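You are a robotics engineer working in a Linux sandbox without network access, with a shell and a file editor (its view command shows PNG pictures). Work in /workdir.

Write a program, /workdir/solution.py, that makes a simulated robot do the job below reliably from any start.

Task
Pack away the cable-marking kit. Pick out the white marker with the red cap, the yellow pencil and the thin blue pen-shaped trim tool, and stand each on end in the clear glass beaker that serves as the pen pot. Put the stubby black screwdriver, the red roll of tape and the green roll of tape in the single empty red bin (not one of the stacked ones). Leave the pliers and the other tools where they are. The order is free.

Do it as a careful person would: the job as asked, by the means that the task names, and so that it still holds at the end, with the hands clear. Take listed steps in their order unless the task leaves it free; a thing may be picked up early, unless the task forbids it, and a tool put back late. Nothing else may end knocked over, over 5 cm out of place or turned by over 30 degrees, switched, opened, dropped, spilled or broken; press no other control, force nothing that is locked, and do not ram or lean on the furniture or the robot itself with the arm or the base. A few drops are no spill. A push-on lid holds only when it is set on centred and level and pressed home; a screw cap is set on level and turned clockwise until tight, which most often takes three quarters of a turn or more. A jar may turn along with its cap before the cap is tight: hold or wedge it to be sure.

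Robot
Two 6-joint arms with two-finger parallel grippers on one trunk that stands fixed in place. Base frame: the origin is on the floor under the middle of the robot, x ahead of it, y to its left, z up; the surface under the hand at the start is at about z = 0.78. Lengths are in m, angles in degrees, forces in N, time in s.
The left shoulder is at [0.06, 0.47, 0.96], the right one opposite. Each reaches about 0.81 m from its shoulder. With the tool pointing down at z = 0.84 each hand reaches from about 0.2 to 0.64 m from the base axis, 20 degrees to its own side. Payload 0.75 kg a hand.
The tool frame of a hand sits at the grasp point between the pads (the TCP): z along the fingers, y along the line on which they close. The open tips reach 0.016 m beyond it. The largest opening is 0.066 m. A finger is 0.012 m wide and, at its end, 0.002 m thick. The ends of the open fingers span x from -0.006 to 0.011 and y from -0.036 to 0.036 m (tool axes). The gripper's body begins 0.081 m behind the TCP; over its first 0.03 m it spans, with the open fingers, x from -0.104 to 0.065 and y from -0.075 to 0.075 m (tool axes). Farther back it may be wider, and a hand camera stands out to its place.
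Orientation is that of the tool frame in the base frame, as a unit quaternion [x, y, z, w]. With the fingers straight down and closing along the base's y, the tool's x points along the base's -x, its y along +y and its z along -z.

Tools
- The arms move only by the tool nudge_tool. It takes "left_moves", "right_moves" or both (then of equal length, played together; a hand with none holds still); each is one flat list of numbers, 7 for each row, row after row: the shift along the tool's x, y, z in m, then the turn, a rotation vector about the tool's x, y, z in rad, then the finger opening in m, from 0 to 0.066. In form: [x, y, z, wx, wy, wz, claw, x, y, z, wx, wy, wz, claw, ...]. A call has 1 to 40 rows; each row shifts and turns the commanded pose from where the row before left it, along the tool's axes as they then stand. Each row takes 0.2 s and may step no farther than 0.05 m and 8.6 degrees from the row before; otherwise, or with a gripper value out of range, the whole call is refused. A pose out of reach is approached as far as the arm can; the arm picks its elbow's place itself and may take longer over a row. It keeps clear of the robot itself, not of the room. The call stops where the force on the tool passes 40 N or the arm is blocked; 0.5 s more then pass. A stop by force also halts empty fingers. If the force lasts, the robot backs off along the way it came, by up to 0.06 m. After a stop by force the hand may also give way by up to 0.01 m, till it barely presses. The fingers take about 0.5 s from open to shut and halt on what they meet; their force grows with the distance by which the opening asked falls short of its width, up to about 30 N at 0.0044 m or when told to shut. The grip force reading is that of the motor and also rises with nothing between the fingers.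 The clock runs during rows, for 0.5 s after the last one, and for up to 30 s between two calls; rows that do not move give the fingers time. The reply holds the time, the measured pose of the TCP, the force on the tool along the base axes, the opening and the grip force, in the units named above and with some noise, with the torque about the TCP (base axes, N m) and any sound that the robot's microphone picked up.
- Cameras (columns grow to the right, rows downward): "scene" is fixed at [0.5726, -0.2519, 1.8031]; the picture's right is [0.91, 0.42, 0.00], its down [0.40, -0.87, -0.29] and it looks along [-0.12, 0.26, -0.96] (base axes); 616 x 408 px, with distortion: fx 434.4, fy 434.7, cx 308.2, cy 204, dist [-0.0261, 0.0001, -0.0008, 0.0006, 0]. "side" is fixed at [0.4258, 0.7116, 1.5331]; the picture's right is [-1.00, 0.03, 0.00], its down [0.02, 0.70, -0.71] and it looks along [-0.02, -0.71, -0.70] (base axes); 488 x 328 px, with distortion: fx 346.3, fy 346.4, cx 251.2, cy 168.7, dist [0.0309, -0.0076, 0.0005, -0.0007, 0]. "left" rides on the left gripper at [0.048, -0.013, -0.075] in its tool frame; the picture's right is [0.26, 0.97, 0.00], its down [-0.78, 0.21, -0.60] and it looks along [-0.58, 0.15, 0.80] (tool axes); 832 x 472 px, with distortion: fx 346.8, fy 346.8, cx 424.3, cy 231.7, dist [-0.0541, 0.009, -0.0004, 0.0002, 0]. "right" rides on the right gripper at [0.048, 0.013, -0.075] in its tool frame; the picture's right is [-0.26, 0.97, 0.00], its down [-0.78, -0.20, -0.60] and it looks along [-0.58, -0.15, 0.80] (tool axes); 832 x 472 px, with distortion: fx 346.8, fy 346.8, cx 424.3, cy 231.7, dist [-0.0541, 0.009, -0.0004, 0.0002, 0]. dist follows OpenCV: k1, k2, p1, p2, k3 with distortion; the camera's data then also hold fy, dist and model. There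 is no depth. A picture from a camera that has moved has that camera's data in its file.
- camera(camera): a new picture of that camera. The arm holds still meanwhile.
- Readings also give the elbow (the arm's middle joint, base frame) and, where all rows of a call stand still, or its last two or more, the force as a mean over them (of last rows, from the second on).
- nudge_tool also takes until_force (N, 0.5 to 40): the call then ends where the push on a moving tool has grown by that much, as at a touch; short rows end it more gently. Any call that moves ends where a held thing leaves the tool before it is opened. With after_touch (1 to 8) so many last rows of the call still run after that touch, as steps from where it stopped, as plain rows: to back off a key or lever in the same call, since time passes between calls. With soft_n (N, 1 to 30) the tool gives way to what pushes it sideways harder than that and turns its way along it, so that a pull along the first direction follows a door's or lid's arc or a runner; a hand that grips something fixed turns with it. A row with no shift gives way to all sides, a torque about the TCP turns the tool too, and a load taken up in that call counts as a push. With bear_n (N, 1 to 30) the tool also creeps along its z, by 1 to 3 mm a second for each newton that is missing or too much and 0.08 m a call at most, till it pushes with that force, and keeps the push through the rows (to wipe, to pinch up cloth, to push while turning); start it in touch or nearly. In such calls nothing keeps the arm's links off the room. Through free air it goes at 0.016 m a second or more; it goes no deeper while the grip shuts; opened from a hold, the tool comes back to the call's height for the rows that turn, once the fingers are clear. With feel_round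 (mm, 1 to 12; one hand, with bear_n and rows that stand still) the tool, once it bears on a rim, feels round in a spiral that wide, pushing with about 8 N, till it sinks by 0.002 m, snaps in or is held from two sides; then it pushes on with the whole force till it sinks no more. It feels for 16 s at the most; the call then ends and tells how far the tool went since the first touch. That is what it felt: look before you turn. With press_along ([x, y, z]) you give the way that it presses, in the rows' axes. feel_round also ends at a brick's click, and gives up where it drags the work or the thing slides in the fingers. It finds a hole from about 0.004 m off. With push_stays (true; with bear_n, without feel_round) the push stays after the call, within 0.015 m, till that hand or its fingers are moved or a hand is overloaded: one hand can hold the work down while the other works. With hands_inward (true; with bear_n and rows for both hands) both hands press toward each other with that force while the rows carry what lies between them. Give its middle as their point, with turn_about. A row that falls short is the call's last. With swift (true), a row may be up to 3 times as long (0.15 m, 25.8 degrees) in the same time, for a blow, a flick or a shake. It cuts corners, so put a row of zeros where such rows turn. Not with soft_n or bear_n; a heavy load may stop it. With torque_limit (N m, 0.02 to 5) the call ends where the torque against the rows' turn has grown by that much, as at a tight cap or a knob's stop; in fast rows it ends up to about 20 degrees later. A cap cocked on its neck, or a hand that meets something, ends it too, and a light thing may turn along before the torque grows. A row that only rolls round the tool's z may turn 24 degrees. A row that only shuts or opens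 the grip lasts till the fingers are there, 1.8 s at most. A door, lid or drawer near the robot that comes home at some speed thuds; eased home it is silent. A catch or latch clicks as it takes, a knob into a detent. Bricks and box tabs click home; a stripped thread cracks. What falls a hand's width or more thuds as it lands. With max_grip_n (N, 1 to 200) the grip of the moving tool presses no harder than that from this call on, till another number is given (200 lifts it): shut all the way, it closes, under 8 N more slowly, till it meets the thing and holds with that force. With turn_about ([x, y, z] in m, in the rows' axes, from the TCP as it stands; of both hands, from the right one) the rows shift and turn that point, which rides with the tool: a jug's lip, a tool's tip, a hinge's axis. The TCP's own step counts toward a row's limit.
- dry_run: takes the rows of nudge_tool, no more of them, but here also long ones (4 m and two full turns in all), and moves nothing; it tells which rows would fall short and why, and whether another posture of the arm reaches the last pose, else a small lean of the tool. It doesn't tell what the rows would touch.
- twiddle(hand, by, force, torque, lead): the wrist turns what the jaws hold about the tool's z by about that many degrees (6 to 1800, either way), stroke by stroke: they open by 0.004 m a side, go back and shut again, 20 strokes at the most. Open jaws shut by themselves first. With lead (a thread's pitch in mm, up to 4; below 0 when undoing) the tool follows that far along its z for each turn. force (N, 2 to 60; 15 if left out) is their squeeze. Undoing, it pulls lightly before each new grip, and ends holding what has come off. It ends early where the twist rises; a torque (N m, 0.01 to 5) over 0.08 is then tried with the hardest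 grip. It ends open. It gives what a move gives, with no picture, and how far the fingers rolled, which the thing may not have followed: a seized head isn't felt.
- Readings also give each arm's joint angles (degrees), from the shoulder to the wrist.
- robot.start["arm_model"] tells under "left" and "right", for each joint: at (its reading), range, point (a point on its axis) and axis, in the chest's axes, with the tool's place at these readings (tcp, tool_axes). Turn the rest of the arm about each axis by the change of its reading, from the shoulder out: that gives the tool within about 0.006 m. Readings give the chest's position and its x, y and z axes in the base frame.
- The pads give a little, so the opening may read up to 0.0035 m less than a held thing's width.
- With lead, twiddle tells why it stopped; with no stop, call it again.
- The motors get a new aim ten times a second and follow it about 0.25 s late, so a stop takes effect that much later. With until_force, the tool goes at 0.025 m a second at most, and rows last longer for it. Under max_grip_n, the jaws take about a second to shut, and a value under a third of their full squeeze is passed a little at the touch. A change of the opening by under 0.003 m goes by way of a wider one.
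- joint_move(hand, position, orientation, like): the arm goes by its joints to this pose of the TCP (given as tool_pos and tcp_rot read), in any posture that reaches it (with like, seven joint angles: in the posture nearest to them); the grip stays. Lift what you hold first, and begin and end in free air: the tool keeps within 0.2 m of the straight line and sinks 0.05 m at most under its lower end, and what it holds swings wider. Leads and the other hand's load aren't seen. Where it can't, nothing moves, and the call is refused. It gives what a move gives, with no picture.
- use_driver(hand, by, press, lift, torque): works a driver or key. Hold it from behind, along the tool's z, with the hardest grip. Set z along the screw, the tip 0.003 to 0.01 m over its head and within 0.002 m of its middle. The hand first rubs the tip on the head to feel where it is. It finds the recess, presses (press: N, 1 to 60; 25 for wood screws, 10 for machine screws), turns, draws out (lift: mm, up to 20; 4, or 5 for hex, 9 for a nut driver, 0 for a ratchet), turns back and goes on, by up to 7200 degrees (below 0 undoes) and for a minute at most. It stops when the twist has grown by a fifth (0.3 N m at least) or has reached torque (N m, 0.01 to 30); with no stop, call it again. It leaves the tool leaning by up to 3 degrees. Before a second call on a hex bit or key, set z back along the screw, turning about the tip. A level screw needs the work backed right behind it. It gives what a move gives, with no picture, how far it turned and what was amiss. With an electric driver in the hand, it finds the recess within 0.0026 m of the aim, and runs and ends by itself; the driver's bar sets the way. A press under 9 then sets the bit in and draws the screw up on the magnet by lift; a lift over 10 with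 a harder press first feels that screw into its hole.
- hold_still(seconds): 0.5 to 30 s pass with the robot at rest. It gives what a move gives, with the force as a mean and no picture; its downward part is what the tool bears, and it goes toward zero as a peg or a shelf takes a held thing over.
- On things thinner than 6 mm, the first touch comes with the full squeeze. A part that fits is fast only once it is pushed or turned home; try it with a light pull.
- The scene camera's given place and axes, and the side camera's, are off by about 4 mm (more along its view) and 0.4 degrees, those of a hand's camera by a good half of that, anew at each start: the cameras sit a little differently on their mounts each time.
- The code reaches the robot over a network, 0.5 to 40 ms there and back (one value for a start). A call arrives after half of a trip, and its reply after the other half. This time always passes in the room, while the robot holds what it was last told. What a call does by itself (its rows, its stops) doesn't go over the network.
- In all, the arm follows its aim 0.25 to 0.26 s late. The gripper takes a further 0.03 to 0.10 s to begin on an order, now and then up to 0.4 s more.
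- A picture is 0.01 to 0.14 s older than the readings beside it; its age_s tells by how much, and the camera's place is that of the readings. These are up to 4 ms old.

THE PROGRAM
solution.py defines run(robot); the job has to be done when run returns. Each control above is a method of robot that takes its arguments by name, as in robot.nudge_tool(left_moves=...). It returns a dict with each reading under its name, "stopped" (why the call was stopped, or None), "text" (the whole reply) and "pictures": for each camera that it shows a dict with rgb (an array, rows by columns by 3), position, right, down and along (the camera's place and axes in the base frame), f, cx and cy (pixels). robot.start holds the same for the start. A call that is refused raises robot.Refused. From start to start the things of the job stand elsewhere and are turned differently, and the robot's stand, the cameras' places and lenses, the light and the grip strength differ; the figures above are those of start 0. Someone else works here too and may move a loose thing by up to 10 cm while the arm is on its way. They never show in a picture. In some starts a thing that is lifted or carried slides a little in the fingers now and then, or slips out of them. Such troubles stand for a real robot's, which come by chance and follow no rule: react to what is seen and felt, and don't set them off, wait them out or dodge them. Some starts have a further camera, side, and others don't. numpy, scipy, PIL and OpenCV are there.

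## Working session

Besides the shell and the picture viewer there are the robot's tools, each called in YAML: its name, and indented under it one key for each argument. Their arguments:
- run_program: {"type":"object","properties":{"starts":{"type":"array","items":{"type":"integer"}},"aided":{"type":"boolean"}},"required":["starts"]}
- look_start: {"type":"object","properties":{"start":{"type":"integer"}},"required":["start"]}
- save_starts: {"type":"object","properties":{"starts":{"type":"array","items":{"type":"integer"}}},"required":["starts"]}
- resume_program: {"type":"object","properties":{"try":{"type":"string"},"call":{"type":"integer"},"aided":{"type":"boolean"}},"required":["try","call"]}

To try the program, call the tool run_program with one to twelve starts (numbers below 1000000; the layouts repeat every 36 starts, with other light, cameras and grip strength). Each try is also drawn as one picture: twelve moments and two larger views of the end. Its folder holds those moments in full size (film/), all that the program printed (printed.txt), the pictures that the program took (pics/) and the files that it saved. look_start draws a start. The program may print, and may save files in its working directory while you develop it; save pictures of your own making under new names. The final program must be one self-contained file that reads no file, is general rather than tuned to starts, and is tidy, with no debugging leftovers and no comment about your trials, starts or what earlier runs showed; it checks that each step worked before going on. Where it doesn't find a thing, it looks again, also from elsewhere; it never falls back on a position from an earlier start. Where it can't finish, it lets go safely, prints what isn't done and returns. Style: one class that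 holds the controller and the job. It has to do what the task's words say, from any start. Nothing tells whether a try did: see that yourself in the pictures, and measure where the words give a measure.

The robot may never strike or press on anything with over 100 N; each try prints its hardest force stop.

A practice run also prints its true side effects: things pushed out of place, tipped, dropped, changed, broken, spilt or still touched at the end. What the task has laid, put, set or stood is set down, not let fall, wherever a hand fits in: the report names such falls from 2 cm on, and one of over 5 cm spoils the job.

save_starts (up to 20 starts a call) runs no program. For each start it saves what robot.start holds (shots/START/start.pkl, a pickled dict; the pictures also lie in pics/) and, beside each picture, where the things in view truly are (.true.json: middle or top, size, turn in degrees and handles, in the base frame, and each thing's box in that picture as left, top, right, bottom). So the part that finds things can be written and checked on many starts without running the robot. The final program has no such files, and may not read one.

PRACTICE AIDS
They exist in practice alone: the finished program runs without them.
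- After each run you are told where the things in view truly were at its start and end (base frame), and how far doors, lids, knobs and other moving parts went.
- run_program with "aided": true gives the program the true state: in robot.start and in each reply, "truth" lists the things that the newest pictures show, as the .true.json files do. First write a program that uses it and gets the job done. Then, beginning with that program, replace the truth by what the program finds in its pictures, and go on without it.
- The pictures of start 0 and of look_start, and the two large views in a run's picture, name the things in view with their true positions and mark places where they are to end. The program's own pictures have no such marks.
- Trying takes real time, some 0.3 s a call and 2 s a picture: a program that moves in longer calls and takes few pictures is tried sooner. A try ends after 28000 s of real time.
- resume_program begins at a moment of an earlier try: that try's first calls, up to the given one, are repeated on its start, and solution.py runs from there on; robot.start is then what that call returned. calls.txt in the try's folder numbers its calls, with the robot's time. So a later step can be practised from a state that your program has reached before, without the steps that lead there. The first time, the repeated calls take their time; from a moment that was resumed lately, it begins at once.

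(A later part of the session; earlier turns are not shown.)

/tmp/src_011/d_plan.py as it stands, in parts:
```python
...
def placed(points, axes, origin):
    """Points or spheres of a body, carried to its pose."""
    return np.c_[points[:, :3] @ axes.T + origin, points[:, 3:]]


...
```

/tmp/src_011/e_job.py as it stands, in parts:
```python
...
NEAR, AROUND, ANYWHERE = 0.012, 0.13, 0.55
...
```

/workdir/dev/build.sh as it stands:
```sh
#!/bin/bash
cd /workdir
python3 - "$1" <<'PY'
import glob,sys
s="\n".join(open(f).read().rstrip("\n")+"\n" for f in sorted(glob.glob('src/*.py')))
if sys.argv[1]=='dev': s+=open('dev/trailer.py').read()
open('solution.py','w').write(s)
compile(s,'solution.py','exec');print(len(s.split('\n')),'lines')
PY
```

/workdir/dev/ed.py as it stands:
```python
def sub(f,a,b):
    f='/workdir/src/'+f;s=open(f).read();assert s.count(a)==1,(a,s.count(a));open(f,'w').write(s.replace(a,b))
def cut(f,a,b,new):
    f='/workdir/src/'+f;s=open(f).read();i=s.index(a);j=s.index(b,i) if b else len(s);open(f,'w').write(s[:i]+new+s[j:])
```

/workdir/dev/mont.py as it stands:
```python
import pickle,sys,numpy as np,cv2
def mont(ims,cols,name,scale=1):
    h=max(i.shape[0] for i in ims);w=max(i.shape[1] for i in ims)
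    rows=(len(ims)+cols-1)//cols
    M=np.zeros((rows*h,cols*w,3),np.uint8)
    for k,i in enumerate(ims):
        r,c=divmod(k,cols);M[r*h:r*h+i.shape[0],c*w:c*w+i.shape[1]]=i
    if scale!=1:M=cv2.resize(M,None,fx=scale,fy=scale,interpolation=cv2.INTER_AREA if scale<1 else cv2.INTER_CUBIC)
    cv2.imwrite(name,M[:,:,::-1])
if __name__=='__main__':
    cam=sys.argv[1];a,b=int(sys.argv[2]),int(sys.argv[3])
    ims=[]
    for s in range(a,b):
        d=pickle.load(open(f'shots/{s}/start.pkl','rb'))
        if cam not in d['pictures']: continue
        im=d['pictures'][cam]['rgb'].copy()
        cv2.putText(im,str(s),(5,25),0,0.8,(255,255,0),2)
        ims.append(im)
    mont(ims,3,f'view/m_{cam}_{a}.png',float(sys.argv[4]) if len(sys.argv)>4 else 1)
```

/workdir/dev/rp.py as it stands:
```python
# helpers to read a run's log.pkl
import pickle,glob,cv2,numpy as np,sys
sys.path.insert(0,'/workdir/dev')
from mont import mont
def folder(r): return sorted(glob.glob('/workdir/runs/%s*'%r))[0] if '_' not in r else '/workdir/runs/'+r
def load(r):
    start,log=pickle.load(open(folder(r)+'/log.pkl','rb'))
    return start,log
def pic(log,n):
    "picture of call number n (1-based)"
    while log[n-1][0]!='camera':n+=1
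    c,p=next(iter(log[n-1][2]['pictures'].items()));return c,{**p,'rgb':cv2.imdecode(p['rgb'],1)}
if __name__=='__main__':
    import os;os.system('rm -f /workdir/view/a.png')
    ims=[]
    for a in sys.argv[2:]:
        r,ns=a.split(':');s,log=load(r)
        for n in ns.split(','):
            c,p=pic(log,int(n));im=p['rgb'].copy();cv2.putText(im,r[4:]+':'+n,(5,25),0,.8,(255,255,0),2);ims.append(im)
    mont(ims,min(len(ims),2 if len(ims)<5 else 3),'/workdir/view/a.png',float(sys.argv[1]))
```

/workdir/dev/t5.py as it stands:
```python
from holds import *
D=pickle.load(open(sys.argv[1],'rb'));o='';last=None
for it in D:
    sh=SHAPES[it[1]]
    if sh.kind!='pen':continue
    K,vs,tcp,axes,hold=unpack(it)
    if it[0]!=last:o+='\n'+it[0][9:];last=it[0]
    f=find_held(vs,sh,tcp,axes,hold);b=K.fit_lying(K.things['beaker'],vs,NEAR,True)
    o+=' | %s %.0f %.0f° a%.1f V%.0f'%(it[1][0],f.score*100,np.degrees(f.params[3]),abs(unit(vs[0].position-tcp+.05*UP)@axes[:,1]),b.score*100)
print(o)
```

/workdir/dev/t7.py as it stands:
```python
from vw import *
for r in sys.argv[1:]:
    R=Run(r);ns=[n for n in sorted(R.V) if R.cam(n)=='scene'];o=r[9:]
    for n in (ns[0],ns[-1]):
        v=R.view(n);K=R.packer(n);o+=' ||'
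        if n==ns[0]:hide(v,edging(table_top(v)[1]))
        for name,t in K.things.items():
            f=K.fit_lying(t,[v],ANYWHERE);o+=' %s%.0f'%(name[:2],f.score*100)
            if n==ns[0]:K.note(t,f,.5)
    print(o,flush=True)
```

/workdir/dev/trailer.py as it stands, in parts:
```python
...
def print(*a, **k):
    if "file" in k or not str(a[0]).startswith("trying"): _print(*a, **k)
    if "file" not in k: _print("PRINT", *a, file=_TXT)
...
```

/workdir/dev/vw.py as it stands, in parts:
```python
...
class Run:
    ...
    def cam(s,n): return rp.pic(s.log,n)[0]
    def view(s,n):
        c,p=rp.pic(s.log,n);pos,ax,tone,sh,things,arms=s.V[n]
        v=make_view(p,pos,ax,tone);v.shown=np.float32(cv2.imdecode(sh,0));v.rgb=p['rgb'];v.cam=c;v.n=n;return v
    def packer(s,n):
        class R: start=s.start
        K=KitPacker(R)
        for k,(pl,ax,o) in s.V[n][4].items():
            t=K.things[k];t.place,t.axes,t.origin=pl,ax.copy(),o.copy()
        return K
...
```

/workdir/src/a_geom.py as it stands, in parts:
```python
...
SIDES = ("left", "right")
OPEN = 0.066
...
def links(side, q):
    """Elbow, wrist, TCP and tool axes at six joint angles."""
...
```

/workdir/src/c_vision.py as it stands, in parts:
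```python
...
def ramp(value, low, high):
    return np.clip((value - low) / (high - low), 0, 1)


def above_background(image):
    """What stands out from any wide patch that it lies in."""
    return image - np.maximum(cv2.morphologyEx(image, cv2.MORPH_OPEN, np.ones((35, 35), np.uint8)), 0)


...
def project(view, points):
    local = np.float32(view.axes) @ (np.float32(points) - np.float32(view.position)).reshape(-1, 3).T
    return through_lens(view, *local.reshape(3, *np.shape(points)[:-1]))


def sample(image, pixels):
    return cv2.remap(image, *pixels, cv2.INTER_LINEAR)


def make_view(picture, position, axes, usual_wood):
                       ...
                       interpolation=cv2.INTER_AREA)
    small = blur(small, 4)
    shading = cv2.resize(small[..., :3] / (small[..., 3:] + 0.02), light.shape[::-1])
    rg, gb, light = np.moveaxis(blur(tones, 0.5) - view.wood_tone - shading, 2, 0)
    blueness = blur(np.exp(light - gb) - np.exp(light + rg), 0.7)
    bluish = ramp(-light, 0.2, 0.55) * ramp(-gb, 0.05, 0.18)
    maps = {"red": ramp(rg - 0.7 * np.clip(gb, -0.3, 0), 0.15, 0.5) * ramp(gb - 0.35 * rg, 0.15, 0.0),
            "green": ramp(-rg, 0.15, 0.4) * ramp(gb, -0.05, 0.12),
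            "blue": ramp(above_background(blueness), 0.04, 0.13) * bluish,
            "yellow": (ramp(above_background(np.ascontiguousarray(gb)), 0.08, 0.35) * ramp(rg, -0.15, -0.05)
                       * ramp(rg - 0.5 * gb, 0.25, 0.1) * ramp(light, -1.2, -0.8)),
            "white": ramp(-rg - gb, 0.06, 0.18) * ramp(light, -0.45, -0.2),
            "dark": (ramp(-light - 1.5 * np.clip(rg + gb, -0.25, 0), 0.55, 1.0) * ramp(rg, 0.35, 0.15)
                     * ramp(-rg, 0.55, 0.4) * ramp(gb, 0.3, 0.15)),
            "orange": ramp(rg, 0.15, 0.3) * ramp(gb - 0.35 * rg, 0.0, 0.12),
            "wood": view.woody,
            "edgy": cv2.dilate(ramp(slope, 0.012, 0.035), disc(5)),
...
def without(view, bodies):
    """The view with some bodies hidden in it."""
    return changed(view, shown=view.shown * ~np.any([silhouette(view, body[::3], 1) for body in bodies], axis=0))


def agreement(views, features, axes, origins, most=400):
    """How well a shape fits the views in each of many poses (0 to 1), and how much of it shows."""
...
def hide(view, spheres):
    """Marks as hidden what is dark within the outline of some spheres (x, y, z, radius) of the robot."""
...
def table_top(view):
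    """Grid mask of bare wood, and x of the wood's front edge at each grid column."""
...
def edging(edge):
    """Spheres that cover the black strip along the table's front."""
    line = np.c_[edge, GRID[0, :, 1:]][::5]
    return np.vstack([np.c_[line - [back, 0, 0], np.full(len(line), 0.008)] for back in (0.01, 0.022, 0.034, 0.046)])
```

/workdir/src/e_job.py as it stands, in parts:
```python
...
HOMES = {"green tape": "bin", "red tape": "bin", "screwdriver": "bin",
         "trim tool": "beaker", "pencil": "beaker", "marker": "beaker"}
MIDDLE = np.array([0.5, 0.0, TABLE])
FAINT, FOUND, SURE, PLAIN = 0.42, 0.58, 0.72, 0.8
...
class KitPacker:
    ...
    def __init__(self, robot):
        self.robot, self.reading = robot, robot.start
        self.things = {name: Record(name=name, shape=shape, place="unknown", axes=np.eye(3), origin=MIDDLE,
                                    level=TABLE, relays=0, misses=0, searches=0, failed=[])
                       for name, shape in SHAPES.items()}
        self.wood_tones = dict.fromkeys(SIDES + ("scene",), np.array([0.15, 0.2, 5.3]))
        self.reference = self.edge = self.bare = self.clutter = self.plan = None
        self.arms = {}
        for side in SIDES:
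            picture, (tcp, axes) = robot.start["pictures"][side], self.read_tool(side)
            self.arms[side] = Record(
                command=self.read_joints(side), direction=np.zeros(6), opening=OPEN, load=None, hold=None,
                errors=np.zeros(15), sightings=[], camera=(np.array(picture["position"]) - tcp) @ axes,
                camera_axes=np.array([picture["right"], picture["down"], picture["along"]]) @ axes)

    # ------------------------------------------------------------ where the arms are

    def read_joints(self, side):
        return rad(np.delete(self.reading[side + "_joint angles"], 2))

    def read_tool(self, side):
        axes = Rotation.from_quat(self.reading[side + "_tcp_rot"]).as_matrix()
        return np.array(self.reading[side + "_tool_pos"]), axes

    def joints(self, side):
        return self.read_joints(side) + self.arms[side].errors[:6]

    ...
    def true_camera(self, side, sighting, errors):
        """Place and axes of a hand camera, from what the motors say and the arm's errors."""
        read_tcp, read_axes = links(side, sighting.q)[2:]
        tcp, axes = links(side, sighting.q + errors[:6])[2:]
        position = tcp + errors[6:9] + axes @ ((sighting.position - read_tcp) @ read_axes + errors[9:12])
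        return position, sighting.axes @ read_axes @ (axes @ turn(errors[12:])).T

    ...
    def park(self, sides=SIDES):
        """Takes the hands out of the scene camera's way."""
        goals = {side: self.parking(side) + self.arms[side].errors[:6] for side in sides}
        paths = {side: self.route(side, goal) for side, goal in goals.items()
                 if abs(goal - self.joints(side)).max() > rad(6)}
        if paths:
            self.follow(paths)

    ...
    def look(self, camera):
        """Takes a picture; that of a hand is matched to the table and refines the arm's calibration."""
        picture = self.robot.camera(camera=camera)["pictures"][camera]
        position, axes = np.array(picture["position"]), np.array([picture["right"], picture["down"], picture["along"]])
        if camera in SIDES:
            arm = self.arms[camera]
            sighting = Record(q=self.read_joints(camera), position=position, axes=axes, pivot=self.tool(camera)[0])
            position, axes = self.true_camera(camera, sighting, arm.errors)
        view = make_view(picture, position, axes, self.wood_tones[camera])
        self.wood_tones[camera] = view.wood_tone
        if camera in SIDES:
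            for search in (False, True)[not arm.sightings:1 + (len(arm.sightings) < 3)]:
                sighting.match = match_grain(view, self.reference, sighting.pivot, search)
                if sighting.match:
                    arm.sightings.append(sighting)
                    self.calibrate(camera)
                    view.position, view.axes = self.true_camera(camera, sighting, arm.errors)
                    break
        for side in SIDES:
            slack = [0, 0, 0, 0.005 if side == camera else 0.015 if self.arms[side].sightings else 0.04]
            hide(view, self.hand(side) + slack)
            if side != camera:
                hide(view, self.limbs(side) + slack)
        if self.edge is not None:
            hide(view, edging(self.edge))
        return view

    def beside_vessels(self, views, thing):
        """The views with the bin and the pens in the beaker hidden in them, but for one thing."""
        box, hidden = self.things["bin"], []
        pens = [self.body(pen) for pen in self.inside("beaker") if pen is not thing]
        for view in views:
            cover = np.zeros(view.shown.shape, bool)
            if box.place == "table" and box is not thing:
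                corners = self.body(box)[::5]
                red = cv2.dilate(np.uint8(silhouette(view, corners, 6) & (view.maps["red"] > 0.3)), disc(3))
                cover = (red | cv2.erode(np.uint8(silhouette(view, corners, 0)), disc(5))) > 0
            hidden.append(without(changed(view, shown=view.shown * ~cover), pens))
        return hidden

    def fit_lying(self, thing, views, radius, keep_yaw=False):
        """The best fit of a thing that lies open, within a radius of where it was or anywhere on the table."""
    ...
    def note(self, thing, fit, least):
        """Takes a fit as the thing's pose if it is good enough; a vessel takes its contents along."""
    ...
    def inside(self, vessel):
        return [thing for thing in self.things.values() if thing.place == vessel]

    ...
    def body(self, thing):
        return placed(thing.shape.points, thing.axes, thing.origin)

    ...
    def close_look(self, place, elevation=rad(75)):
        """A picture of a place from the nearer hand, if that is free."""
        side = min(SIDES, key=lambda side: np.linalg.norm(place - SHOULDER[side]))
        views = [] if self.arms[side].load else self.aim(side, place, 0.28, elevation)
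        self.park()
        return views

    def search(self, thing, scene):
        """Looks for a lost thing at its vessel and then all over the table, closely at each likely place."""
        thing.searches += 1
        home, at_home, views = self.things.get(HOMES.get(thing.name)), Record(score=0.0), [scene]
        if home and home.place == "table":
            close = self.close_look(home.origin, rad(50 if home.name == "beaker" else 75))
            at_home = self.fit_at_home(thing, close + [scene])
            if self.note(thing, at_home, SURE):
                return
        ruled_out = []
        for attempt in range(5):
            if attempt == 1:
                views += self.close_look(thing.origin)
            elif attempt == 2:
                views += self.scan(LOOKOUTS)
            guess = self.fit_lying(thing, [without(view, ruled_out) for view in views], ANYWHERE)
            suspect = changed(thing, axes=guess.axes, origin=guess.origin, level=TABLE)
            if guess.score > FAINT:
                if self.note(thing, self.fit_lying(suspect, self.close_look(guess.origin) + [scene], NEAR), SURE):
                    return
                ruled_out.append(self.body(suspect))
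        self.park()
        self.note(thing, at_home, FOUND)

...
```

```bash
export OMP_NUM_THREADS=1; cd /workdir/runs; A=$(ls -d 010_*); B=$(ls -d 011_*); cd ../dev; python3 t7.py $A > /tmp/a.txt & python3 t7.py $B > /tmp/b.txt; wait; cat /tmp/a.txt /tmp/b.txt
```

```text
10 || bi84 be89 ma94 pe83 tr89 re91 gr95 sc71 || bi82 be61 ma57 pe49 tr51 re66 gr66 sc59
11 || bi83 be86 ma89 pe92 tr90 re83 gr89 sc79 || bi83 be64 ma53 pe48 tr52 re64 gr64 sc59
12 || bi89 be84 ma87 pe88 tr89 re94 gr86 sc86 || bi90 be71 ma57 pe21 tr50 re62 gr49 sc61
13 || bi90 be86 ma94 pe89 tr93 re93 gr85 sc87 || bi64 be59 ma67 pe29 tr57 re62 gr50 sc59
14 || bi80 be87 ma91 pe86 tr78 re87 gr90 sc86 || bi83 be80 ma57 pe48 tr51 re63 gr61 sc60
15 || bi89 be89 ma94 pe92 tr87 re94 gr93 sc87 || bi89 be73 ma57 pe40 tr47 re59 gr21 sc63
16 || bi85 be77 ma89 pe81 tr83 re86 gr87 sc79 || bi85 be61 ma54 pe48 tr54 re58 gr57 sc60
17 || bi89 be89 ma95 pe91 tr91 re92 gr98 sc89 || bi89 be67 ma55 pe49 tr53 re65 gr65 sc63
18 || bi82 be83 ma92 pe87 tr80 re90 gr87 sc81 || bi81 be52 ma46 pe38 tr50 re55 gr55 sc74
19 || bi87 be84 ma90 pe86 tr77 re92 gr85 sc88 || bi86 be64 ma45 pe35 tr55 re63 gr48 sc58
20 || bi88 be81 ma88 pe84 tr82 re93 gr84 sc73 || bi88 be64 ma45 pe28 tr51 re57 gr49 sc59
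21 || bi90 be88 ma97 pe94 tr92 re95 gr98 sc68 || bi85 be76 ma37 pe41 tr43 re66 gr65 sc60
22 || bi87 be88 ma96 pe89 tr87 re91 gr95 sc83 || bi87 be70 ma53 pe46 tr50 re65 gr65 sc63
23 || bi88 be86 ma94 pe87 tr88 re91 gr92 sc85 || bi89 be79 ma54 pe50 tr54 re59 gr58 sc58
24 || bi92 be89 ma93 pe91 tr91 re92 gr95 sc91 || bi92 be81 ma55 pe49 tr51 re65 gr66 sc56
25 || bi92 be86 ma94 pe90 tr91 re95 gr89 sc59 || bi92 be62 ma35 pe38 tr52 re64 gr19 sc59
26 || bi85 be90 ma94 pe90 tr91 re93 gr96 sc86 || bi84 be71 ma56 pe48 tr52 re65 gr64 sc61
27 || bi83 be81 ma85 pe84 tr90 re93 gr88 sc87 || bi83 be63 ma60 pe23 tr53 re63 gr48 sc58
28 || bi82 be78 ma85 pe81 tr74 re88 gr82 sc88 || bi82 be54 ma43 pe23 tr42 re57 gr56 sc55
29 || bi81 be85 ma93 pe92 tr90 re93 gr91 sc84 || bi81 be59 ma57 pe58 tr52 re67 gr67 sc62
30 || bi84 be82 ma89 pe75 tr90 re94 gr88 sc83 || bi84 be55 ma46 pe51 tr53 re57 gr55 sc56
31 || bi78 be79 ma89 pe81 tr45 re77 gr80 sc80 || bi78 be67 ma56 pe25 tr45 re60 gr52 sc60
32 || bi83 be73 ma87 pe84 tr71 re83 gr88 sc76 || bi84 be60 ma59 pe37 tr47 re67 gr67 sc60
33 || bi81 be90 ma94 pe88 tr79 re94 gr89 sc88 || bi81 be81 ma53 pe26 tr41 re51 gr51 sc56
```

```bash
export OMP_NUM_THREADS=1; cd /workdir/dev; grep -E "trim|SEARCH|PICK" ../runs/011_start31/log.txt | cut -c1-120 | head -24; cat > t11.py <<'E'
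from vw import *
for r in sys.argv[1:]:
    R=Run(r);ns=[n for n in sorted(R.V) if R.cam(n)=='scene'];o=r[9:]
    for n in (ns[0],ns[-1]):
        v=R.view(n);K=R.packer(n);o+=' ||';t=K.things['beaker']
        if n==ns[0]:hide(v,edging(table_top(v)[1]))
        for p in ('marker','pencil','trim tool'):K.things[p].place='unknown'
        for keep in (False,True):
            f=K.fit_lying(t,[v],ANYWHERE,keep);K.note(t,f,.3)
            g=K.fit_lying(t,[without(v,[K.body(t)])],ANYWHERE,keep);o+=' %.0f(%.0f)'%(f.score*100,g.score*100)
    print(o,flush=True)
E
cd /workdir/runs; A=$(ls -d 010_*); B=$(ls -d 011_*); cd ../dev; python3 t11.py $A > /tmp/a.txt & python3 t11.py $B > /tmp/b.txt; wait; paste /tmp/a.txt /tmp/b.txt
```

```text
   table trim tool 1 0.55 0.45 sh 1.00 [ 733.9 -200.2  783. ] yaw -176 err [ 439 -207    0] tilt 0 0.4s
   table trim tool 5 0.55 0.84 sh 1.00 [286.9   4.5 783. ] yaw -107 err [-8 -2  0] tilt 0 3.1s
   table trim tool 1 0.012 0.59 sh 1.00 [286.4   3.8 783. ] yaw -107 err [-9 -3  0] tilt 0 0.1s
   table trim tool 1 0.13 False 0.59 sh 1.00 [286.2   3.7 783. ] yaw -107 err [-9 -3  0] tilt 0 0.2s
PICK t=36 n=14 green tape left > bin
   table trim tool 1 0.012 0.58 sh 1.00 [286.4   3.8 783. ] yaw -107 err [-9 -3  0] tilt 0 0.2s
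   table trim tool 1 0.13 False 0.58 sh 1.00 [286.4   3.8 783. ] yaw -107 err [-9 -3  0] tilt 0 0.2s
PICK t=88 n=34 red tape right > bin
   table trim tool 1 0.012 0.59 sh 1.00 [286.4   3.7 783. ] yaw -107 err [-9 -3  0] tilt 0 0.1s
   table trim tool 1 0.13 False 0.59 sh 1.00 [286.4   3.8 783. ] yaw -107 err [-9 -3  0] tilt 0 0.3s
PICK t=136 n=54 screwdriver right > table
   table trim tool 1 0.012 0.60 sh 1.00 [286.4   3.7 783. ] yaw -107 err [-9 -3  0] tilt 0 0.2s
   table trim tool 1 0.13 False 0.60 sh 1.00 [286.4   3.7 783. ] yaw -107 err [-9 -3  0] tilt 0 0.3s
PICK t=183 n=69 screwdriver right > bin
   table trim tool 1 0.012 0.59 sh 1.00 [286.4   3.7 783. ] yaw -107 err [-9 -3  0] tilt 0 0.1s
   table trim tool 1 0.13 False 0.59 sh 1.00 [286.4   3.7 783. ] yaw -107 err [-9 -3  0] tilt 0 0.3s
  plan trim tool beaker left 0.2+0.6 w7 p0 c0 [-0.708  0.275 -0.019  0.     0.008] 4.2s
PICK t=227 n=89 trim tool left > beaker
   table trim tool 1 0.012 False 0.94 sh 0.53 [286.9   5.5 783. ] yaw -106 err [-8 -1  0] tilt 0 0.3s
   table trim tool 1 0.012 True 0.97 sh 0.57 [288.9   5.1 783. ] yaw -106 err [-6 -2  0] tilt 0 0.2s
CONFIRM t=274 n=108 trim tool
   table trim tool 2 0.13 0.62 sh 1.00 [504.  197.3 783. ] yaw 41 err [ 35  70 -56] tilt 63 0.7s
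   home trim tool 2 0.87 sh 1.00 [461.9 127.8 837.7] yaw -37 err [-7  1 -1] tilt 63 0.3s
PICK t=287 n=113 pencil left > beaker
10 || 89(61) 93(65) || 67(60) 81(65)	22 || 88(62) 91(52) || 77(62) 84(68)
11 || 86(51) 89(67) || 71(55) 80(67)	23 || 86(40) 87(68) || 83(40) 85(68)
12 || 84(53) 88(65) || 82(53) 90(65)	24 || 89(60) 90(70) || 84(61) 87(70)
13 || 86(47) 91(51) || 74(49) 85(68)	25 || 86(53) 93(54) || 76(47) 87(55)
14 || 87(54) 88(67) || 82(54) 83(67)	26 || 90(59) 90(52) || 77(58) 81(69)
15 || 89(50) 91(49) || 83(39) 87(49)	27 || 81(44) 87(58) || 75(40) 85(57)
16 || 77(49) 78(51) || 67(39) 70(67)	28 || 78(46) 80(71) || 67(51) 73(70)
17 || 89(60) 92(71) || 76(60) 84(71)	29 || 85(43) 90(68) || 71(56) 81(68)
18 || 83(52) 89(70) || 69(53) 82(70)	30 || 82(42) 89(53) || 72(42) 83(49)
19 || 84(53) 87(70) || 76(53) 83(70)	31 || 79(43) 84(50) || 77(43) 82(50)
20 || 81(53) 84(48) || 73(41) 80(64)	32 || 73(45) 80(46) || 62(49) 76(66)
21 || 88(56) 93(68) || 83(57) 89(69)	33 || 90(52) 91(54) || 84(52) 86(55)
```

```bash
export OMP_NUM_THREADS=1; cd /workdir/dev; cat > t12.py <<'E'
from vw import *
from mont import mont
ims=[]
for r in ('011_start31','011_start32','011_start28','011_start24'):
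    R=Run(r);ns=[n for n in sorted(R.V) if R.cam(n)=='scene'];n=ns[1];v=R.view(n);K=R.packer(n);t=K.things['trim tool']
    u,w=[int(x[0]) for x in project(v,t.origin[None])];sl=np.s_[w-36:w+36,u-36:u+36]
    up=lambda a:cv2.resize(a,None,fx=5,fy=5,interpolation=cv2.INTER_NEAREST)
    ims+=[up(v.rgb[sl]),up(np.uint8(np.dstack([v.maps['blue']*255,v.maps['blue']*255,(1-v.shown)*150+v.maps['blue']*100]))[sl])]
    P=placed(t.shape.spheres,t.axes,t.origin)[6:-2,:3];px=project(v,P[None]);c=sample(np.float32(v.rgb),px)[0].mean(0)
    L=np.log(c+8);print(r,c,np.exp(v.wood_tone[2])-8,np.round((np.array([L[0]-L[1],L[1]-L[2],L[1]])-v.wood_tone)*100),v.wood_tone*100,[ '%.2f'%agreement([v],[f],t.axes[None],t.origin[None])[0][0] for f in t.shape.features])
mont(ims,4,'/workdir/view/a.png',1.0)
E
python3 t12.py
```

```text
011_start31 [111.5 101.1 104.2] 230.90251 [  0. -27. -78.] [  9.1  24.1 547.6] ['0.67', '0.99', '1.00', '0.89', '1.00', '1.00', '0.98']
011_start32 [97.6 81.5 83.6] 206.68689 [ -1. -26. -87.] [ 17.1  23.5 536.9] ['0.83', '0.99', '1.00', '0.88', '1.00', '1.00', '0.97']
011_start28 [73.1 59.3 55.4] 157.22693 [ -1. -21. -90.] [ 19.8  27.  510.7] ['0.83', '0.99', '1.00', '0.92', '0.99', '1.00', '0.99']
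011_start24 [62.6 57.9 71.7] 174.69463 [ -11.  -38. -102.] [ 17.7  19.5 520.8] ['0.98', '0.99', '1.00', '1.00', '0.99', '1.00', '0.99']
```

View /workdir/view/a.png

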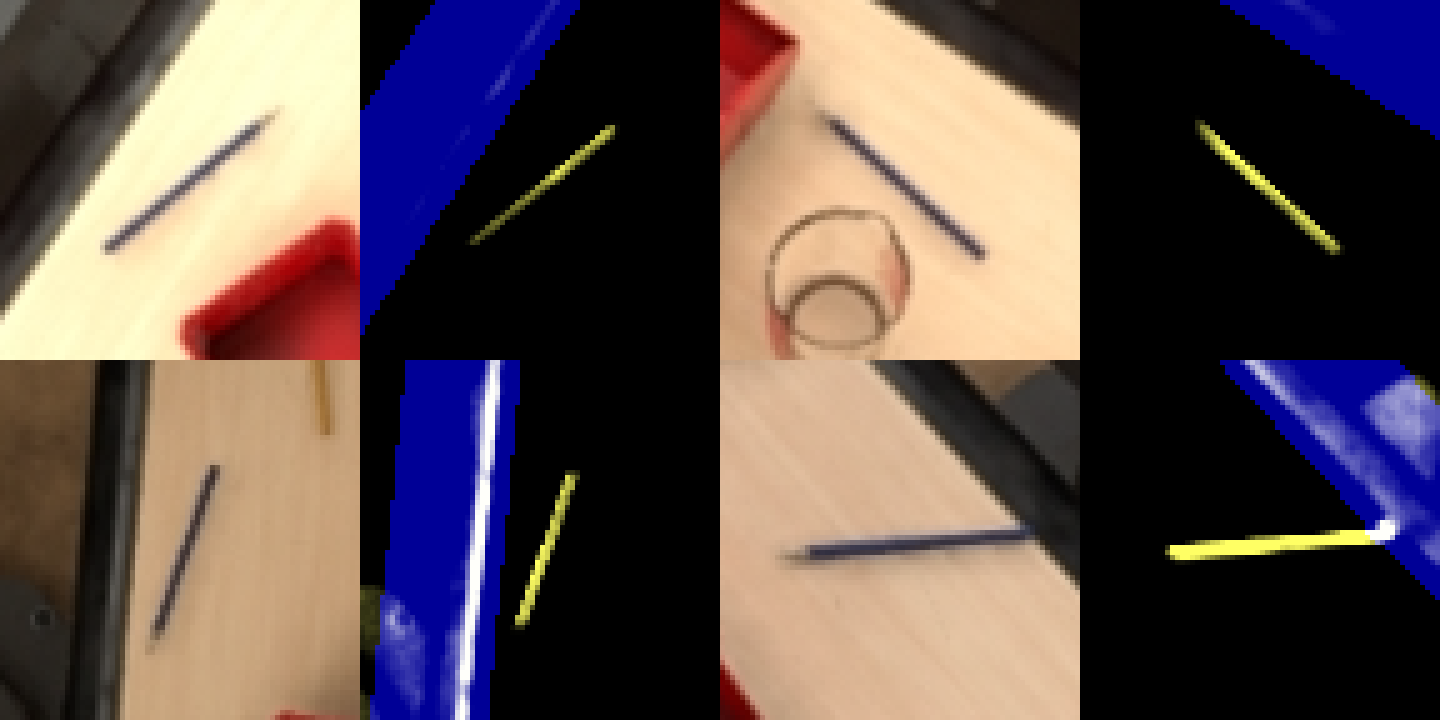

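```bash
export OMP_NUM_THREADS=1; cd /workdir/dev; python3 - <<'E'
from ed import *
sub('c_vision.py','ramp(above_background(blueness), 0.04, 0.13)','ramp(above_background(blueness), 0.03, 0.1)')
sub('e_job.py','for pen in self.inside("beaker") if pen is not thing]','for pen in self.inside("beaker") if thing.name not in (pen.name, "beaker")]')
sub('e_job.py','if box.place == "table" and box is not thing:','if box.place == "table" and thing.name != "bin":')
sub('e_job.py','''        thing.searches += 1
        home, at_home''','''        home, at_home''')
sub('e_job.py','''        self.park()
        self.note(thing, at_home, FOUND)
''','''        self.park()
        thing.searches += not self.note(thing, at_home, FOUND)
''')
E
cat > t7b.py <<'E'
from vw import *
o=''
for r in sys.argv[1:]:
    R=Run(r);ns=[n for n in sorted(R.V) if R.cam(n)=='scene'];o+=' | '+r[9:]
    for n in (ns[0],ns[-1]):
        v=R.view(n);K=R.packer(n)
        if n==ns[0]:hide(v,edging(table_top(v)[1]))
        o+=' %.0f'%(K.fit_lying(K.things['trim tool'],[v],ANYWHERE).score*100)
print(o,flush=True)
E
cd /workdir/runs; A=$(ls -d 010_* 011_*); cd ../dev; python3 t7b.py $A > /tmp/a.txt & python3 t5.py /tmp/k11.pkl | sed 's/ a0\.[0-9]//g'; wait; cat /tmp/a.txt
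```

```text
22 | t 96 1° V80 | t 97 -0° V80 | p 91 -1° V87 | p 90 -0° V87 | m 98 0° V87 | m 98 -0° V86
23 | t 94 -2° V87 | t 96 -1° V89 | p 86 2° V85 | p 93 -1° V83 | m 79 0° V81 | m 83 -3° V78
24 | t 86 1° V88 | t 98 0° V85 | p 90 1° V85 | p 92 -0° V84 | m 97 -1° V84 | m 94 0° V82
25 | t 96 0° V83 | t 99 0° V81 | p 83 -3° V85 | p 89 0° V83 | m 85 -3° V82 | m 82 -0° V80
26 | t 91 1° V85 | t 98 0° V84 | p 89 1° V81 | p 92 0° V79 | m 96 0° V79 | m 94 0° V78
27 | t 90 -1° V88 | t 98 0° V88 | p 89 0° V84 | p 97 0° V84 | m 83 -0° V81 | m 88 0° V80
28 | t 96 0° V84 | t 98 -0° V83 | p 98 -1° V80 | p 97 -0° V81 | m 94 1° V82 | m 97 0° V79
29 | t 94 -2° V90 | t 98 0° V91 | p 95 1° V89 | p 94 0° V88 | m 96 4° V88 | m 97 0° V88
30 | t 98 -0° V72 | t 78 25° V74 | t 93 2° V74 | p 92 -2° V74 | p 90 -7° V81 | m 86 0° V79 | m 86 1° V78
31 | t 93 -1° V83 | t 96 -0° V82 | p 92 -0° V79 | p 94 -1° V79 | m 98 1° V76 | m 97 -0° V73 | m 98 0° V76 | m 97 -1° V73
32 | t 94 -1° V76 | t 98 0° V75 | p 95 1° V77 | p 93 -1° V75 | m 89 1° V79 | m 90 -1° V79
33 | t 93 -0° V86 | t 98 -0° V87 | p 84 0° V84 | p 90 1° V85 | m 86 -1° V83 | m 90 0° V82
 | 10 89 51 | 11 92 52 | 12 91 50 | 13 93 57 | 14 79 51 | 15 89 48 | 16 88 54 | 17 91 41 | 18 82 50 | 19 84 55 | 20 82 51 | 21 91 48 | 22 87 39 | 23 88 54 | 24 92 55 | 25 91 52 | 26 91 52 | 27 91 53 | 28 81 42 | 29 91 52 | 30 90 51 | 31 72 47 | 32 81 46 | 33 79 43
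```

```bash
cd /workdir/dev; grep -n "camera_axes\|read_tool\|\.camera\b" ../src/*.py; python3 - <<'E'
from ed import *
cut('e_job.py','        self.arms = {}\n','    # ------------------------------------------------------------ where the arms are','''        self.arms = {side: Record(command=self.read_joints(side), direction=np.zeros(6), opening=OPEN, load=None,
                                  hold=None, errors=np.zeros(15), sightings=[], camera=None) for side in SIDES}

''')
cut('e_job.py','    def read_tool','    def joints(','')
sub('e_job.py','''            position, axes = self.true_camera(camera, sighting, arm.errors)
        view =''','''            read_tcp, read_axes = links(camera, sighting.q)[2:]
            arm.camera = (position - read_tcp) @ read_axes
            position, axes = self.true_camera(camera, sighting, arm.errors)
        view =''')
E
./build.sh dev; sed -n 95,101p ../runs/011_start30/calls.txt | cut -c1-100
```

```text
../src/e_job.py:27:            picture, (tcp, axes) = robot.start["pictures"][side], self.read_tool(side)
../src/e_job.py:31:                camera_axes=np.array([picture["right"], picture["down"], picture["along"]]) @ axes)
../src/e_job.py:38:    def read_tool(self, side):
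../src/e_job.py:212:        picture = self.robot.camera(camera=camera)["pictures"][camera]
../src/e_job.py:316:        camera, other = self.arms[side].camera, SIDES[side == "left"]
1704 lines
95 231.5 s nudge_tool
96 233.0 s nudge_tool
97 235.0 s nudge_tool
98 237.4 s nudge_tool
99 243.4 s nudge_tool
100 243.4 s camera
101 244.5 s camera
```

resume_program:
  try: "011_start30"
  call: 99
  aided: true

```text
start 30: the program ran to its end; ended at 761 s after 187 calls; force stops 0; side effects: beaker was pushed out of place; picture: runs/012_start30/film.png
truly, at the start (base frame, m): marker pen middle [0.418, 0.246, 0.789], turned -83.0 degrees; lab beaker middle [0.519, 0.193, 0.827], turned 68.0 degrees; pencil middle [0.271, 0.286, 0.783], turned 43.0 degrees; trim tool middle [0.454, 0.047, 0.783], turned 71.0 degrees; stubby screwdriver middle [0.438, -0.292, 0.796], turned 88.0 degrees; stacking parts bin middle [0.369, -0.108, 0.82], turned 179.0 degrees; insulating tape middle [0.506, -0.17, 0.789], turned 152.0 degrees; insulating tape middle [0.624, 0.257, 0.789], turned 84.0 degrees; pliers middle [0.673, 0.128, 0.788], turned 18.0 degrees; nine volt battery middle [0.61, -0.12, 0.804], turned -102.0 degrees
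truly, at the end (base frame, m): marker pen middle [0.461, 0.299, 0.85], turned -10.0 degrees; lab beaker middle [0.448, 0.294, 0.827], turned 85.0 degrees; pencil middle [0.45, 0.282, 0.839], turned 152.0 degrees; trim tool middle [0.454, 0.266, 0.878], turned -48.0 degrees; stubby screwdriver middle [0.369, -0.107, 0.818], turned 86.0 degrees; stacking parts bin middle [0.369, -0.108, 0.82], turned 179.0 degrees; insulating tape middle [0.364, -0.133, 0.792], turned 160.0 degrees; insulating tape middle [0.373, -0.063, 0.792], turned -160.0 degrees; black test probe middle [0.43, -0.644, 0.79], turned -87.0 degrees; glass fuse middle [0.58, -0.45, 0.783], turned -20.0 degrees; blackened fuse middle [0.57, -0.35, 0.783], turned 10.0 degrees
truly, parts that move: spray button slides from 0 (shut) to 6 (open) mm: -0 at the start, -0 to -0 on the way, -0 at the end
not done: the trim tool is not in the beaker
```

run_program:
  starts: [25,61]
  aided: true

```text
start 25: the program ran to its end; ended at 519 s after 186 calls; force stops 0; side effects: none; picture: runs/013_start25/film.png
truly, at the start (base frame, m): marker pen middle [0.387, 0.221, 0.789], turned -35.0 degrees; lab beaker middle [0.51, 0.058, 0.827], turned 122.0 degrees; pencil middle [0.313, 0.043, 0.783], turned -80.0 degrees; trim tool middle [0.301, 0.08, 0.783], turned 90.0 degrees; stubby screwdriver middle [0.271, -0.325, 0.796], turned -27.0 degrees; stacking parts bin middle [0.374, -0.129, 0.82], turned 90.0 degrees; insulating tape middle [0.397, -0.269, 0.789], turned 24.0 degrees; insulating tape middle [0.507, 0.216, 0.789], turned -1.0 degrees; nine volt battery middle [0.61, -0.17, 0.804], turned -102.0 degrees; power resistor middle [0.59, -0.3, 0.785], turned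 -75.0 degrees; pliers middle [0.673, 0.078, 0.788], turned 18.0 degrees
truly, at the end (base frame, m): marker pen middle [0.524, 0.054, 0.85], turned -69.0 degrees; lab beaker middle [0.51, 0.058, 0.827], turned 122.0 degrees; pencil middle [0.51, 0.054, 0.836], turned -137.0 degrees; trim tool middle [0.51, 0.044, 0.841], turned -38.0 degrees; stubby screwdriver middle [0.391, -0.129, 0.814], turned -4.0 degrees; stacking parts bin middle [0.374, -0.129, 0.82], turned 90.0 degrees; insulating tape middle [0.348, -0.129, 0.792], turned 50.0 degrees; insulating tape middle [0.422, -0.129, 0.792], turned -45.0 degrees; black test probe middle [0.43, -0.694, 0.79], turned -87.0 degrees; red test probe middle [0.43, -0.721, 0.79], turned -87.0 degrees; blackened fuse middle [0.57, -0.4, 0.783], turned 10.0 degrees
truly, parts that move: spray button slides from 0 (shut) to 6 (open) mm: -0 at the start, -0 to -0 on the way, -0 at the end

start 61: the program ran to its end; ended at 506 s after 177 calls; force stops 0; side effects: none; picture: runs/013_start61/film.png
truly, at the start (base frame, m): marker pen middle [0.387, 0.221, 0.789], turned -35.0 degrees; lab beaker middle [0.51, 0.058, 0.827], turned 122.0 degrees; pencil middle [0.313, 0.043, 0.783], turned -80.0 degrees; trim tool middle [0.301, 0.08, 0.783], turned 90.0 degrees; stubby screwdriver middle [0.271, -0.325, 0.796], turned -27.0 degrees; stacking parts bin middle [0.374, -0.129, 0.82], turned 90.0 degrees; insulating tape middle [0.397, -0.269, 0.789], turned 24.0 degrees; insulating tape middle [0.507, 0.216, 0.789], turned -1.0 degrees
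truly, at the end (base frame, m): marker pen middle [0.492, 0.058, 0.851], turned -45.0 degrees; lab beaker middle [0.51, 0.058, 0.827], turned 121.0 degrees; pencil middle [0.515, 0.067, 0.837], turned 99.0 degrees; trim tool middle [0.509, 0.049, 0.84], turned -6.0 degrees; stubby screwdriver middle [0.378, -0.128, 0.819], turned 0.0 degrees; stacking parts bin middle [0.374, -0.129, 0.82], turned 90.0 degrees; insulating tape middle [0.351, -0.128, 0.792], turned 49.0 degrees; insulating tape middle [0.417, -0.128, 0.792], turned -23.0 degrees; black test probe middle [0.43, -0.694, 0.79], turned -87.0 degrees; red test probe middle [0.43, -0.721, 0.79], turned -87.0 degrees; blackened fuse middle [0.57, -0.4, 0.783], turned 10.0 degrees
truly, parts that move: spray button slides from 0 (shut) to 6 (open) mm: -0 at the start, -0 to -0 on the way, -0 at the end
```

```bash
cd /workdir && grep -v "grain\|glide\|table bin\|pencil table\|marker table" runs/012_start30/log.txt | cut -c1-150 | head -90; python3 dev/moves.py 012_start30 | tr '|' '\n' | grep -E "beaker|trim" | head -30
```

```text
   table beaker table 1 0.55 0.80 sh 1.00 [515.3 197.8 780. ] yaw 0 err [ -4   5 -47] tilt 0 0.2s
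   table trim tool table 1 0.55 0.81 sh 1.00 [515.  205.6 783. ] yaw 42 err [  6  32 -95] tilt 0 0.4s
   table red tape table 1 0.55 0.57 sh 1.00 [655.3 177.5 789.5] yaw 0 err [282 240  -3] tilt 0 0.1s
   table red tape table 5 0.55 0.53 sh 1.00 [ 760.  -227.5  789.5] yaw 0 err [396 -94  -3] tilt 0 0.3s
   table green tape table 1 0.55 0.55 sh 1.00 [ 773.  -198.3  789.5] yaw 0 err [409 -65  -3] tilt 0 0.0s
   table green tape table 5 0.55 0.57 sh 1.00 [ 765.  -207.   789.5] yaw 0 err [401 -74  -3] tilt 0 0.2s
   table screwdriver table 1 0.55 0.56 sh 0.55 [ 658.3 -366.3  796.5] yaw 16 err [ 314 -252  -21] tilt 4 0.5s
   table screwdriver table 5 0.55 0.63 sh 0.88 [ 667.3 -343.6  796.5] yaw -117 err [ 286 -260  -21] tilt 4 4.0s
TAKE_STOCK t=262 n=12 
   table beaker table 1 0.012 0.86 sh 1.00 [515.3 197.8 780. ] yaw 0 err [ -4   5 -47] tilt 0 0.0s
   table trim tool table 1 0.012 0.84 sh 1.00 [515.3 205.6 783. ] yaw 41 err [  6  32 -95] tilt 0 0.1s
   table red tape table 1 0.55 0.57 sh 1.00 [655.5 177.5 789.5] yaw 0 err [283 240  -3] tilt 0 0.1s
   table green tape table 1 0.55 0.55 sh 1.00 [ 773.  -198.3  789.5] yaw 0 err [409 -65  -3] tilt 0 0.0s
   table screwdriver table 1 0.55 0.53 sh 0.57 [ 658.  -365.5  796.5] yaw 6 err [ 315 -256  -21] tilt 4 0.5s
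SEARCH t=278 n=14 red tape
   home red tape bin 2 0.88 sh 1.00 [ 358.9 -127.9  795.9] yaw 0 err [-5  5  4] tilt 0 0.1s
SEARCH t=290 n=17 green tape
   home green tape bin 2 0.75 sh 1.00 [368.2 -60.3 795.5] yaw 0 err [-5  3  3] tilt 0 0.1s
SEARCH t=301 n=20 screwdriver
   home screwdriver bin 2 0.93 sh 1.00 [ 358.1 -131.7  803.6] yaw 81 err [ -7   1 -14] tilt 4 0.8s
  plan trim tool beaker left 2.3+0.4 w7 p-24 c-7 [ 0.883  0.225 -0.01  -0.014  0.003] 1.1s
PICK t=312 n=23 trim tool left > beaker
   table trim tool table 1 0.012 False 0.16 sh 0.45 [465.5 215.4 783. ] yaw 157 err [-44  41 -95] tilt 0 0.2s
PRINT trying again: the trim tool is not where it was
BACK_OFF t=321 n=25 
TAKE_STOCK t=328 n=30 
   table beaker table 1 0.012 0.86 sh 1.00 [515.3 197.8 780. ] yaw 0 err [ -4   5 -47] tilt 0 0.0s
   table trim tool table 1 0.012 0.84 sh 1.00 [515.3 205.6 783. ] yaw 41 err [  6  32 -95] tilt 0 0.2s
   table red tape table 1 0.55 0.57 sh 1.00 [655.5 177.5 789.5] yaw 0 err [283 240  -3] tilt 0 0.1s
   table green tape table 1 0.55 0.55 sh 1.00 [ 773.  -198.3  789.5] yaw 0 err [409 -65  -3] tilt 0 0.1s
   table screwdriver table 1 0.55 0.53 sh 0.57 [ 658.  -365.5  796.5] yaw 6 err [ 315 -256  -21] tilt 4 0.6s
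  plan trim tool beaker left 3.2+0.4 w7 p-24 c-7 [ 0.883  0.225 -0.01  -0.014  0.003] 1.8s
PICK t=335 n=32 trim tool left > beaker
   table trim tool table 1 0.012 False 0.16 sh 0.61 [534.5 243.5 783. ] yaw 71 err [ 25  69 -95] tilt 0 0.3s
PRINT trying again: the trim tool is not where it was
BACK_OFF t=345 n=34 
TAKE_STOCK t=352 n=39 
   table beaker table 1 0.012 0.86 sh 1.00 [515.3 197.8 780. ] yaw 0 err [ -4   5 -47] tilt 0 0.0s
   table trim tool table 1 0.012 0.84 sh 1.00 [515.3 205.6 783. ] yaw 42 err [  6  32 -95] tilt 0 0.2s
   table red tape table 1 0.55 0.57 sh 1.00 [655.5 177.5 789.5] yaw 0 err [283 240  -3] tilt 0 0.1s
   table green tape table 1 0.55 0.55 sh 1.00 [ 773.  -198.3  789.5] yaw 0 err [409 -65  -3] tilt 0 0.0s
   table screwdriver table 1 0.55 0.56 sh 0.55 [ 658.3 -366.3  796.5] yaw 16 err [ 314 -252  -21] tilt 4 0.6s
  plan trim tool beaker left 3.5+0.4 w7 p24 c7 [ 0.883  0.225 -0.01  -0.014  0.003] 1.4s
PICK t=359 n=41 trim tool left > beaker
   table trim tool table 1 0.012 False 0.95 sh 0.53 [508.2 164.8 783. ] yaw 41 err [ -1  -9 -95] tilt 0 0.3s
PRINT trying again: the trim tool is not where it was
BACK_OFF t=369 n=43 
TAKE_STOCK t=376 n=48 
   table beaker table 1 0.012 0.86 sh 1.00 [515.3 197.8 780. ] yaw 0 err [ -4   5 -47] tilt 0 0.0s
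   table trim tool table 1 0.012 0.84 sh 1.00 [515.2 205.6 783. ] yaw 42 err [  6  32 -95] tilt 0 0.2s
   table red tape table 1 0.55 0.57 sh 1.00 [655.3 177.5 789.5] yaw 0 err [282 240  -3] tilt 0 0.1s
   table green tape table 1 0.55 0.55 sh 1.00 [ 773.  -198.3  789.5] yaw 0 err [409 -65  -3] tilt 0 0.1s
   table screwdriver table 1 0.55 0.56 sh 0.55 [ 658.3 -366.3  796.5] yaw 17 err [ 314 -252  -21] tilt 4 0.7s
  plan pencil beaker left 0.1+0.7 w7 p-8 c0 [-1.924  0.275 -0.008  0.01   0.006] 4.4s
PICK t=383 n=50 pencil left > beaker
   grip 56 l 0.0 -> 0.0059 33.2 F [3.3, -0.9, 9.3]
PUT t=401 n=57 left beaker
  release beaker 0.7 [-1.936  0.279 -0.008  0.01   0.007] 1.7s
   held yellow 0.92 sh 0.91 [ 3.2 -0.2  1. ] swing 1.0
   table beaker table 2 0.012 0.82 sh 1.00 [515. 198. 780.] yaw 0 err [ -4   5 -47] tilt 0 0.0s
  release beaker 0.9 [-1.936  0.304 -0.01   0.007  0.008] 1.6s
   held yellow 0.91 sh 0.84 [ 0.3  2.1 -0.7] swing 1.2
   table beaker table 2 0.012 0.83 sh 1.00 [514.5 197.8 780. ] yaw 0 err [ -5   5 -47] tilt 0 0.1s
   grip 68 l 0.016 -> 0.0157 0.1 F [-5.8, 0.9, -0.9]
CONFIRM t=430 n=69 pencil
   table beaker table 2 0.012 0.80 sh 1.00 [514.8 197.8 780. ] yaw 0 err [ -4   5 -47] tilt 0 0.1s
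   home pencil beaker 2 0.77 sh 1.00 [524.8 188.8 841.9] yaw 74 err [10  8  2] tilt 66 1.1s
TAKE_STOCK t=436 n=72 
   table beaker table 1 0.012 0.81 sh 1.00 [515.3 197.8 780. ] yaw 0 err [ -4   5 -47] tilt 0 0.0s
   table trim tool table 1 0.012 0.69 sh 0.82 [524.5 194.9 783. ] yaw 30 err [  9  29 -95] tilt 0 0.2s
   table trim tool table 1 0.13 0.74 sh 0.83 [523.7 194.7 783. ] yaw 30 err [  8  29 -95] tilt 0 0.3s
   table red tape table 1 0.55 0.57 sh 1.00 [655.3 177.5 789.5] yaw 0 err [282 240  -3] tilt 0 0.1s
   table green tape table 1 0.55 0.55 sh 1.00 [ 773.  -198.2  789.5] yaw 0 err [409 -65  -3] tilt 0 0.1s
   table screwdriver table 1 0.55 0.56 sh 0.55 [ 658.3 -366.3  796.5] yaw 16 err [ 314 -252  -21] tilt 4 0.6s
  plan marker beaker left 0.3+0.3 w18 p8 c0 [-0.539  0.1   -0.012  0.002  0.003] 4.2s
PICK t=445 n=74 marker left > beaker
   grip 80 l 0.0 -> 0.0152 33.0 F [2.9, -1.7, 7.3]
PUT t=463 n=81 left beaker
  release beaker 0.3 [-0.54   0.1   -0.012  0.002  0.003] 1.5s
   held red 0.84 sh 0.98 [1. 0. 2.] swing 0.2
   table beaker table 2 0.012 0.74 sh 1.00 [515.  197.8 780. ] yaw 0 err [ -4   5 -47] tilt 0 0.1s
  release beaker 0.3 [-0.54   0.1   -0.012  0.002  0.003] 1.5s
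   held red 0.78 sh 0.30 [  7.2   5.4 -11.2] swing 80.7
   table beaker table 2 0.012 0.71 sh 1.00 [515.  197.8 780. ] yaw 0 err [ -4   5 -47] tilt 0 0.1s
   table beaker table 2 0.13 0.64 sh 1.00 [514.3 196.5 780. ] yaw 0 err [ -5   4 -47] tilt 0 0.2s
PRINT trying again: the marker has not gone in as planned
BACK_OFF t=485 n=89 
TAKE_STOCK t=491 n=93 
   table beaker table 1 0.012 0.21 sh 1.00 [511.  217.8 780. ] yaw 0 err [ 63 -76 -47] tilt 0 0.0s
   table beaker table 1 0.13 0.77 sh 1.00 [443.3 298.5 780. ] yaw 0 err [ -5   5 -47] tilt 0 0.1s
 66 nudge trim [513 170 878] d [ 4 -4  0] yaw -56.0 tilt 0 
 67 nudge trim [516 166 878] d [ 3 -4  0] yaw -60.0 tilt 0 
 94 nudge beaker [448 294 827] d [-71 101   0] yaw 85.0 tilt 0 
 94 nudge trim [452 268 878] d [-64 102   0] yaw -42.0 tilt 0 
```

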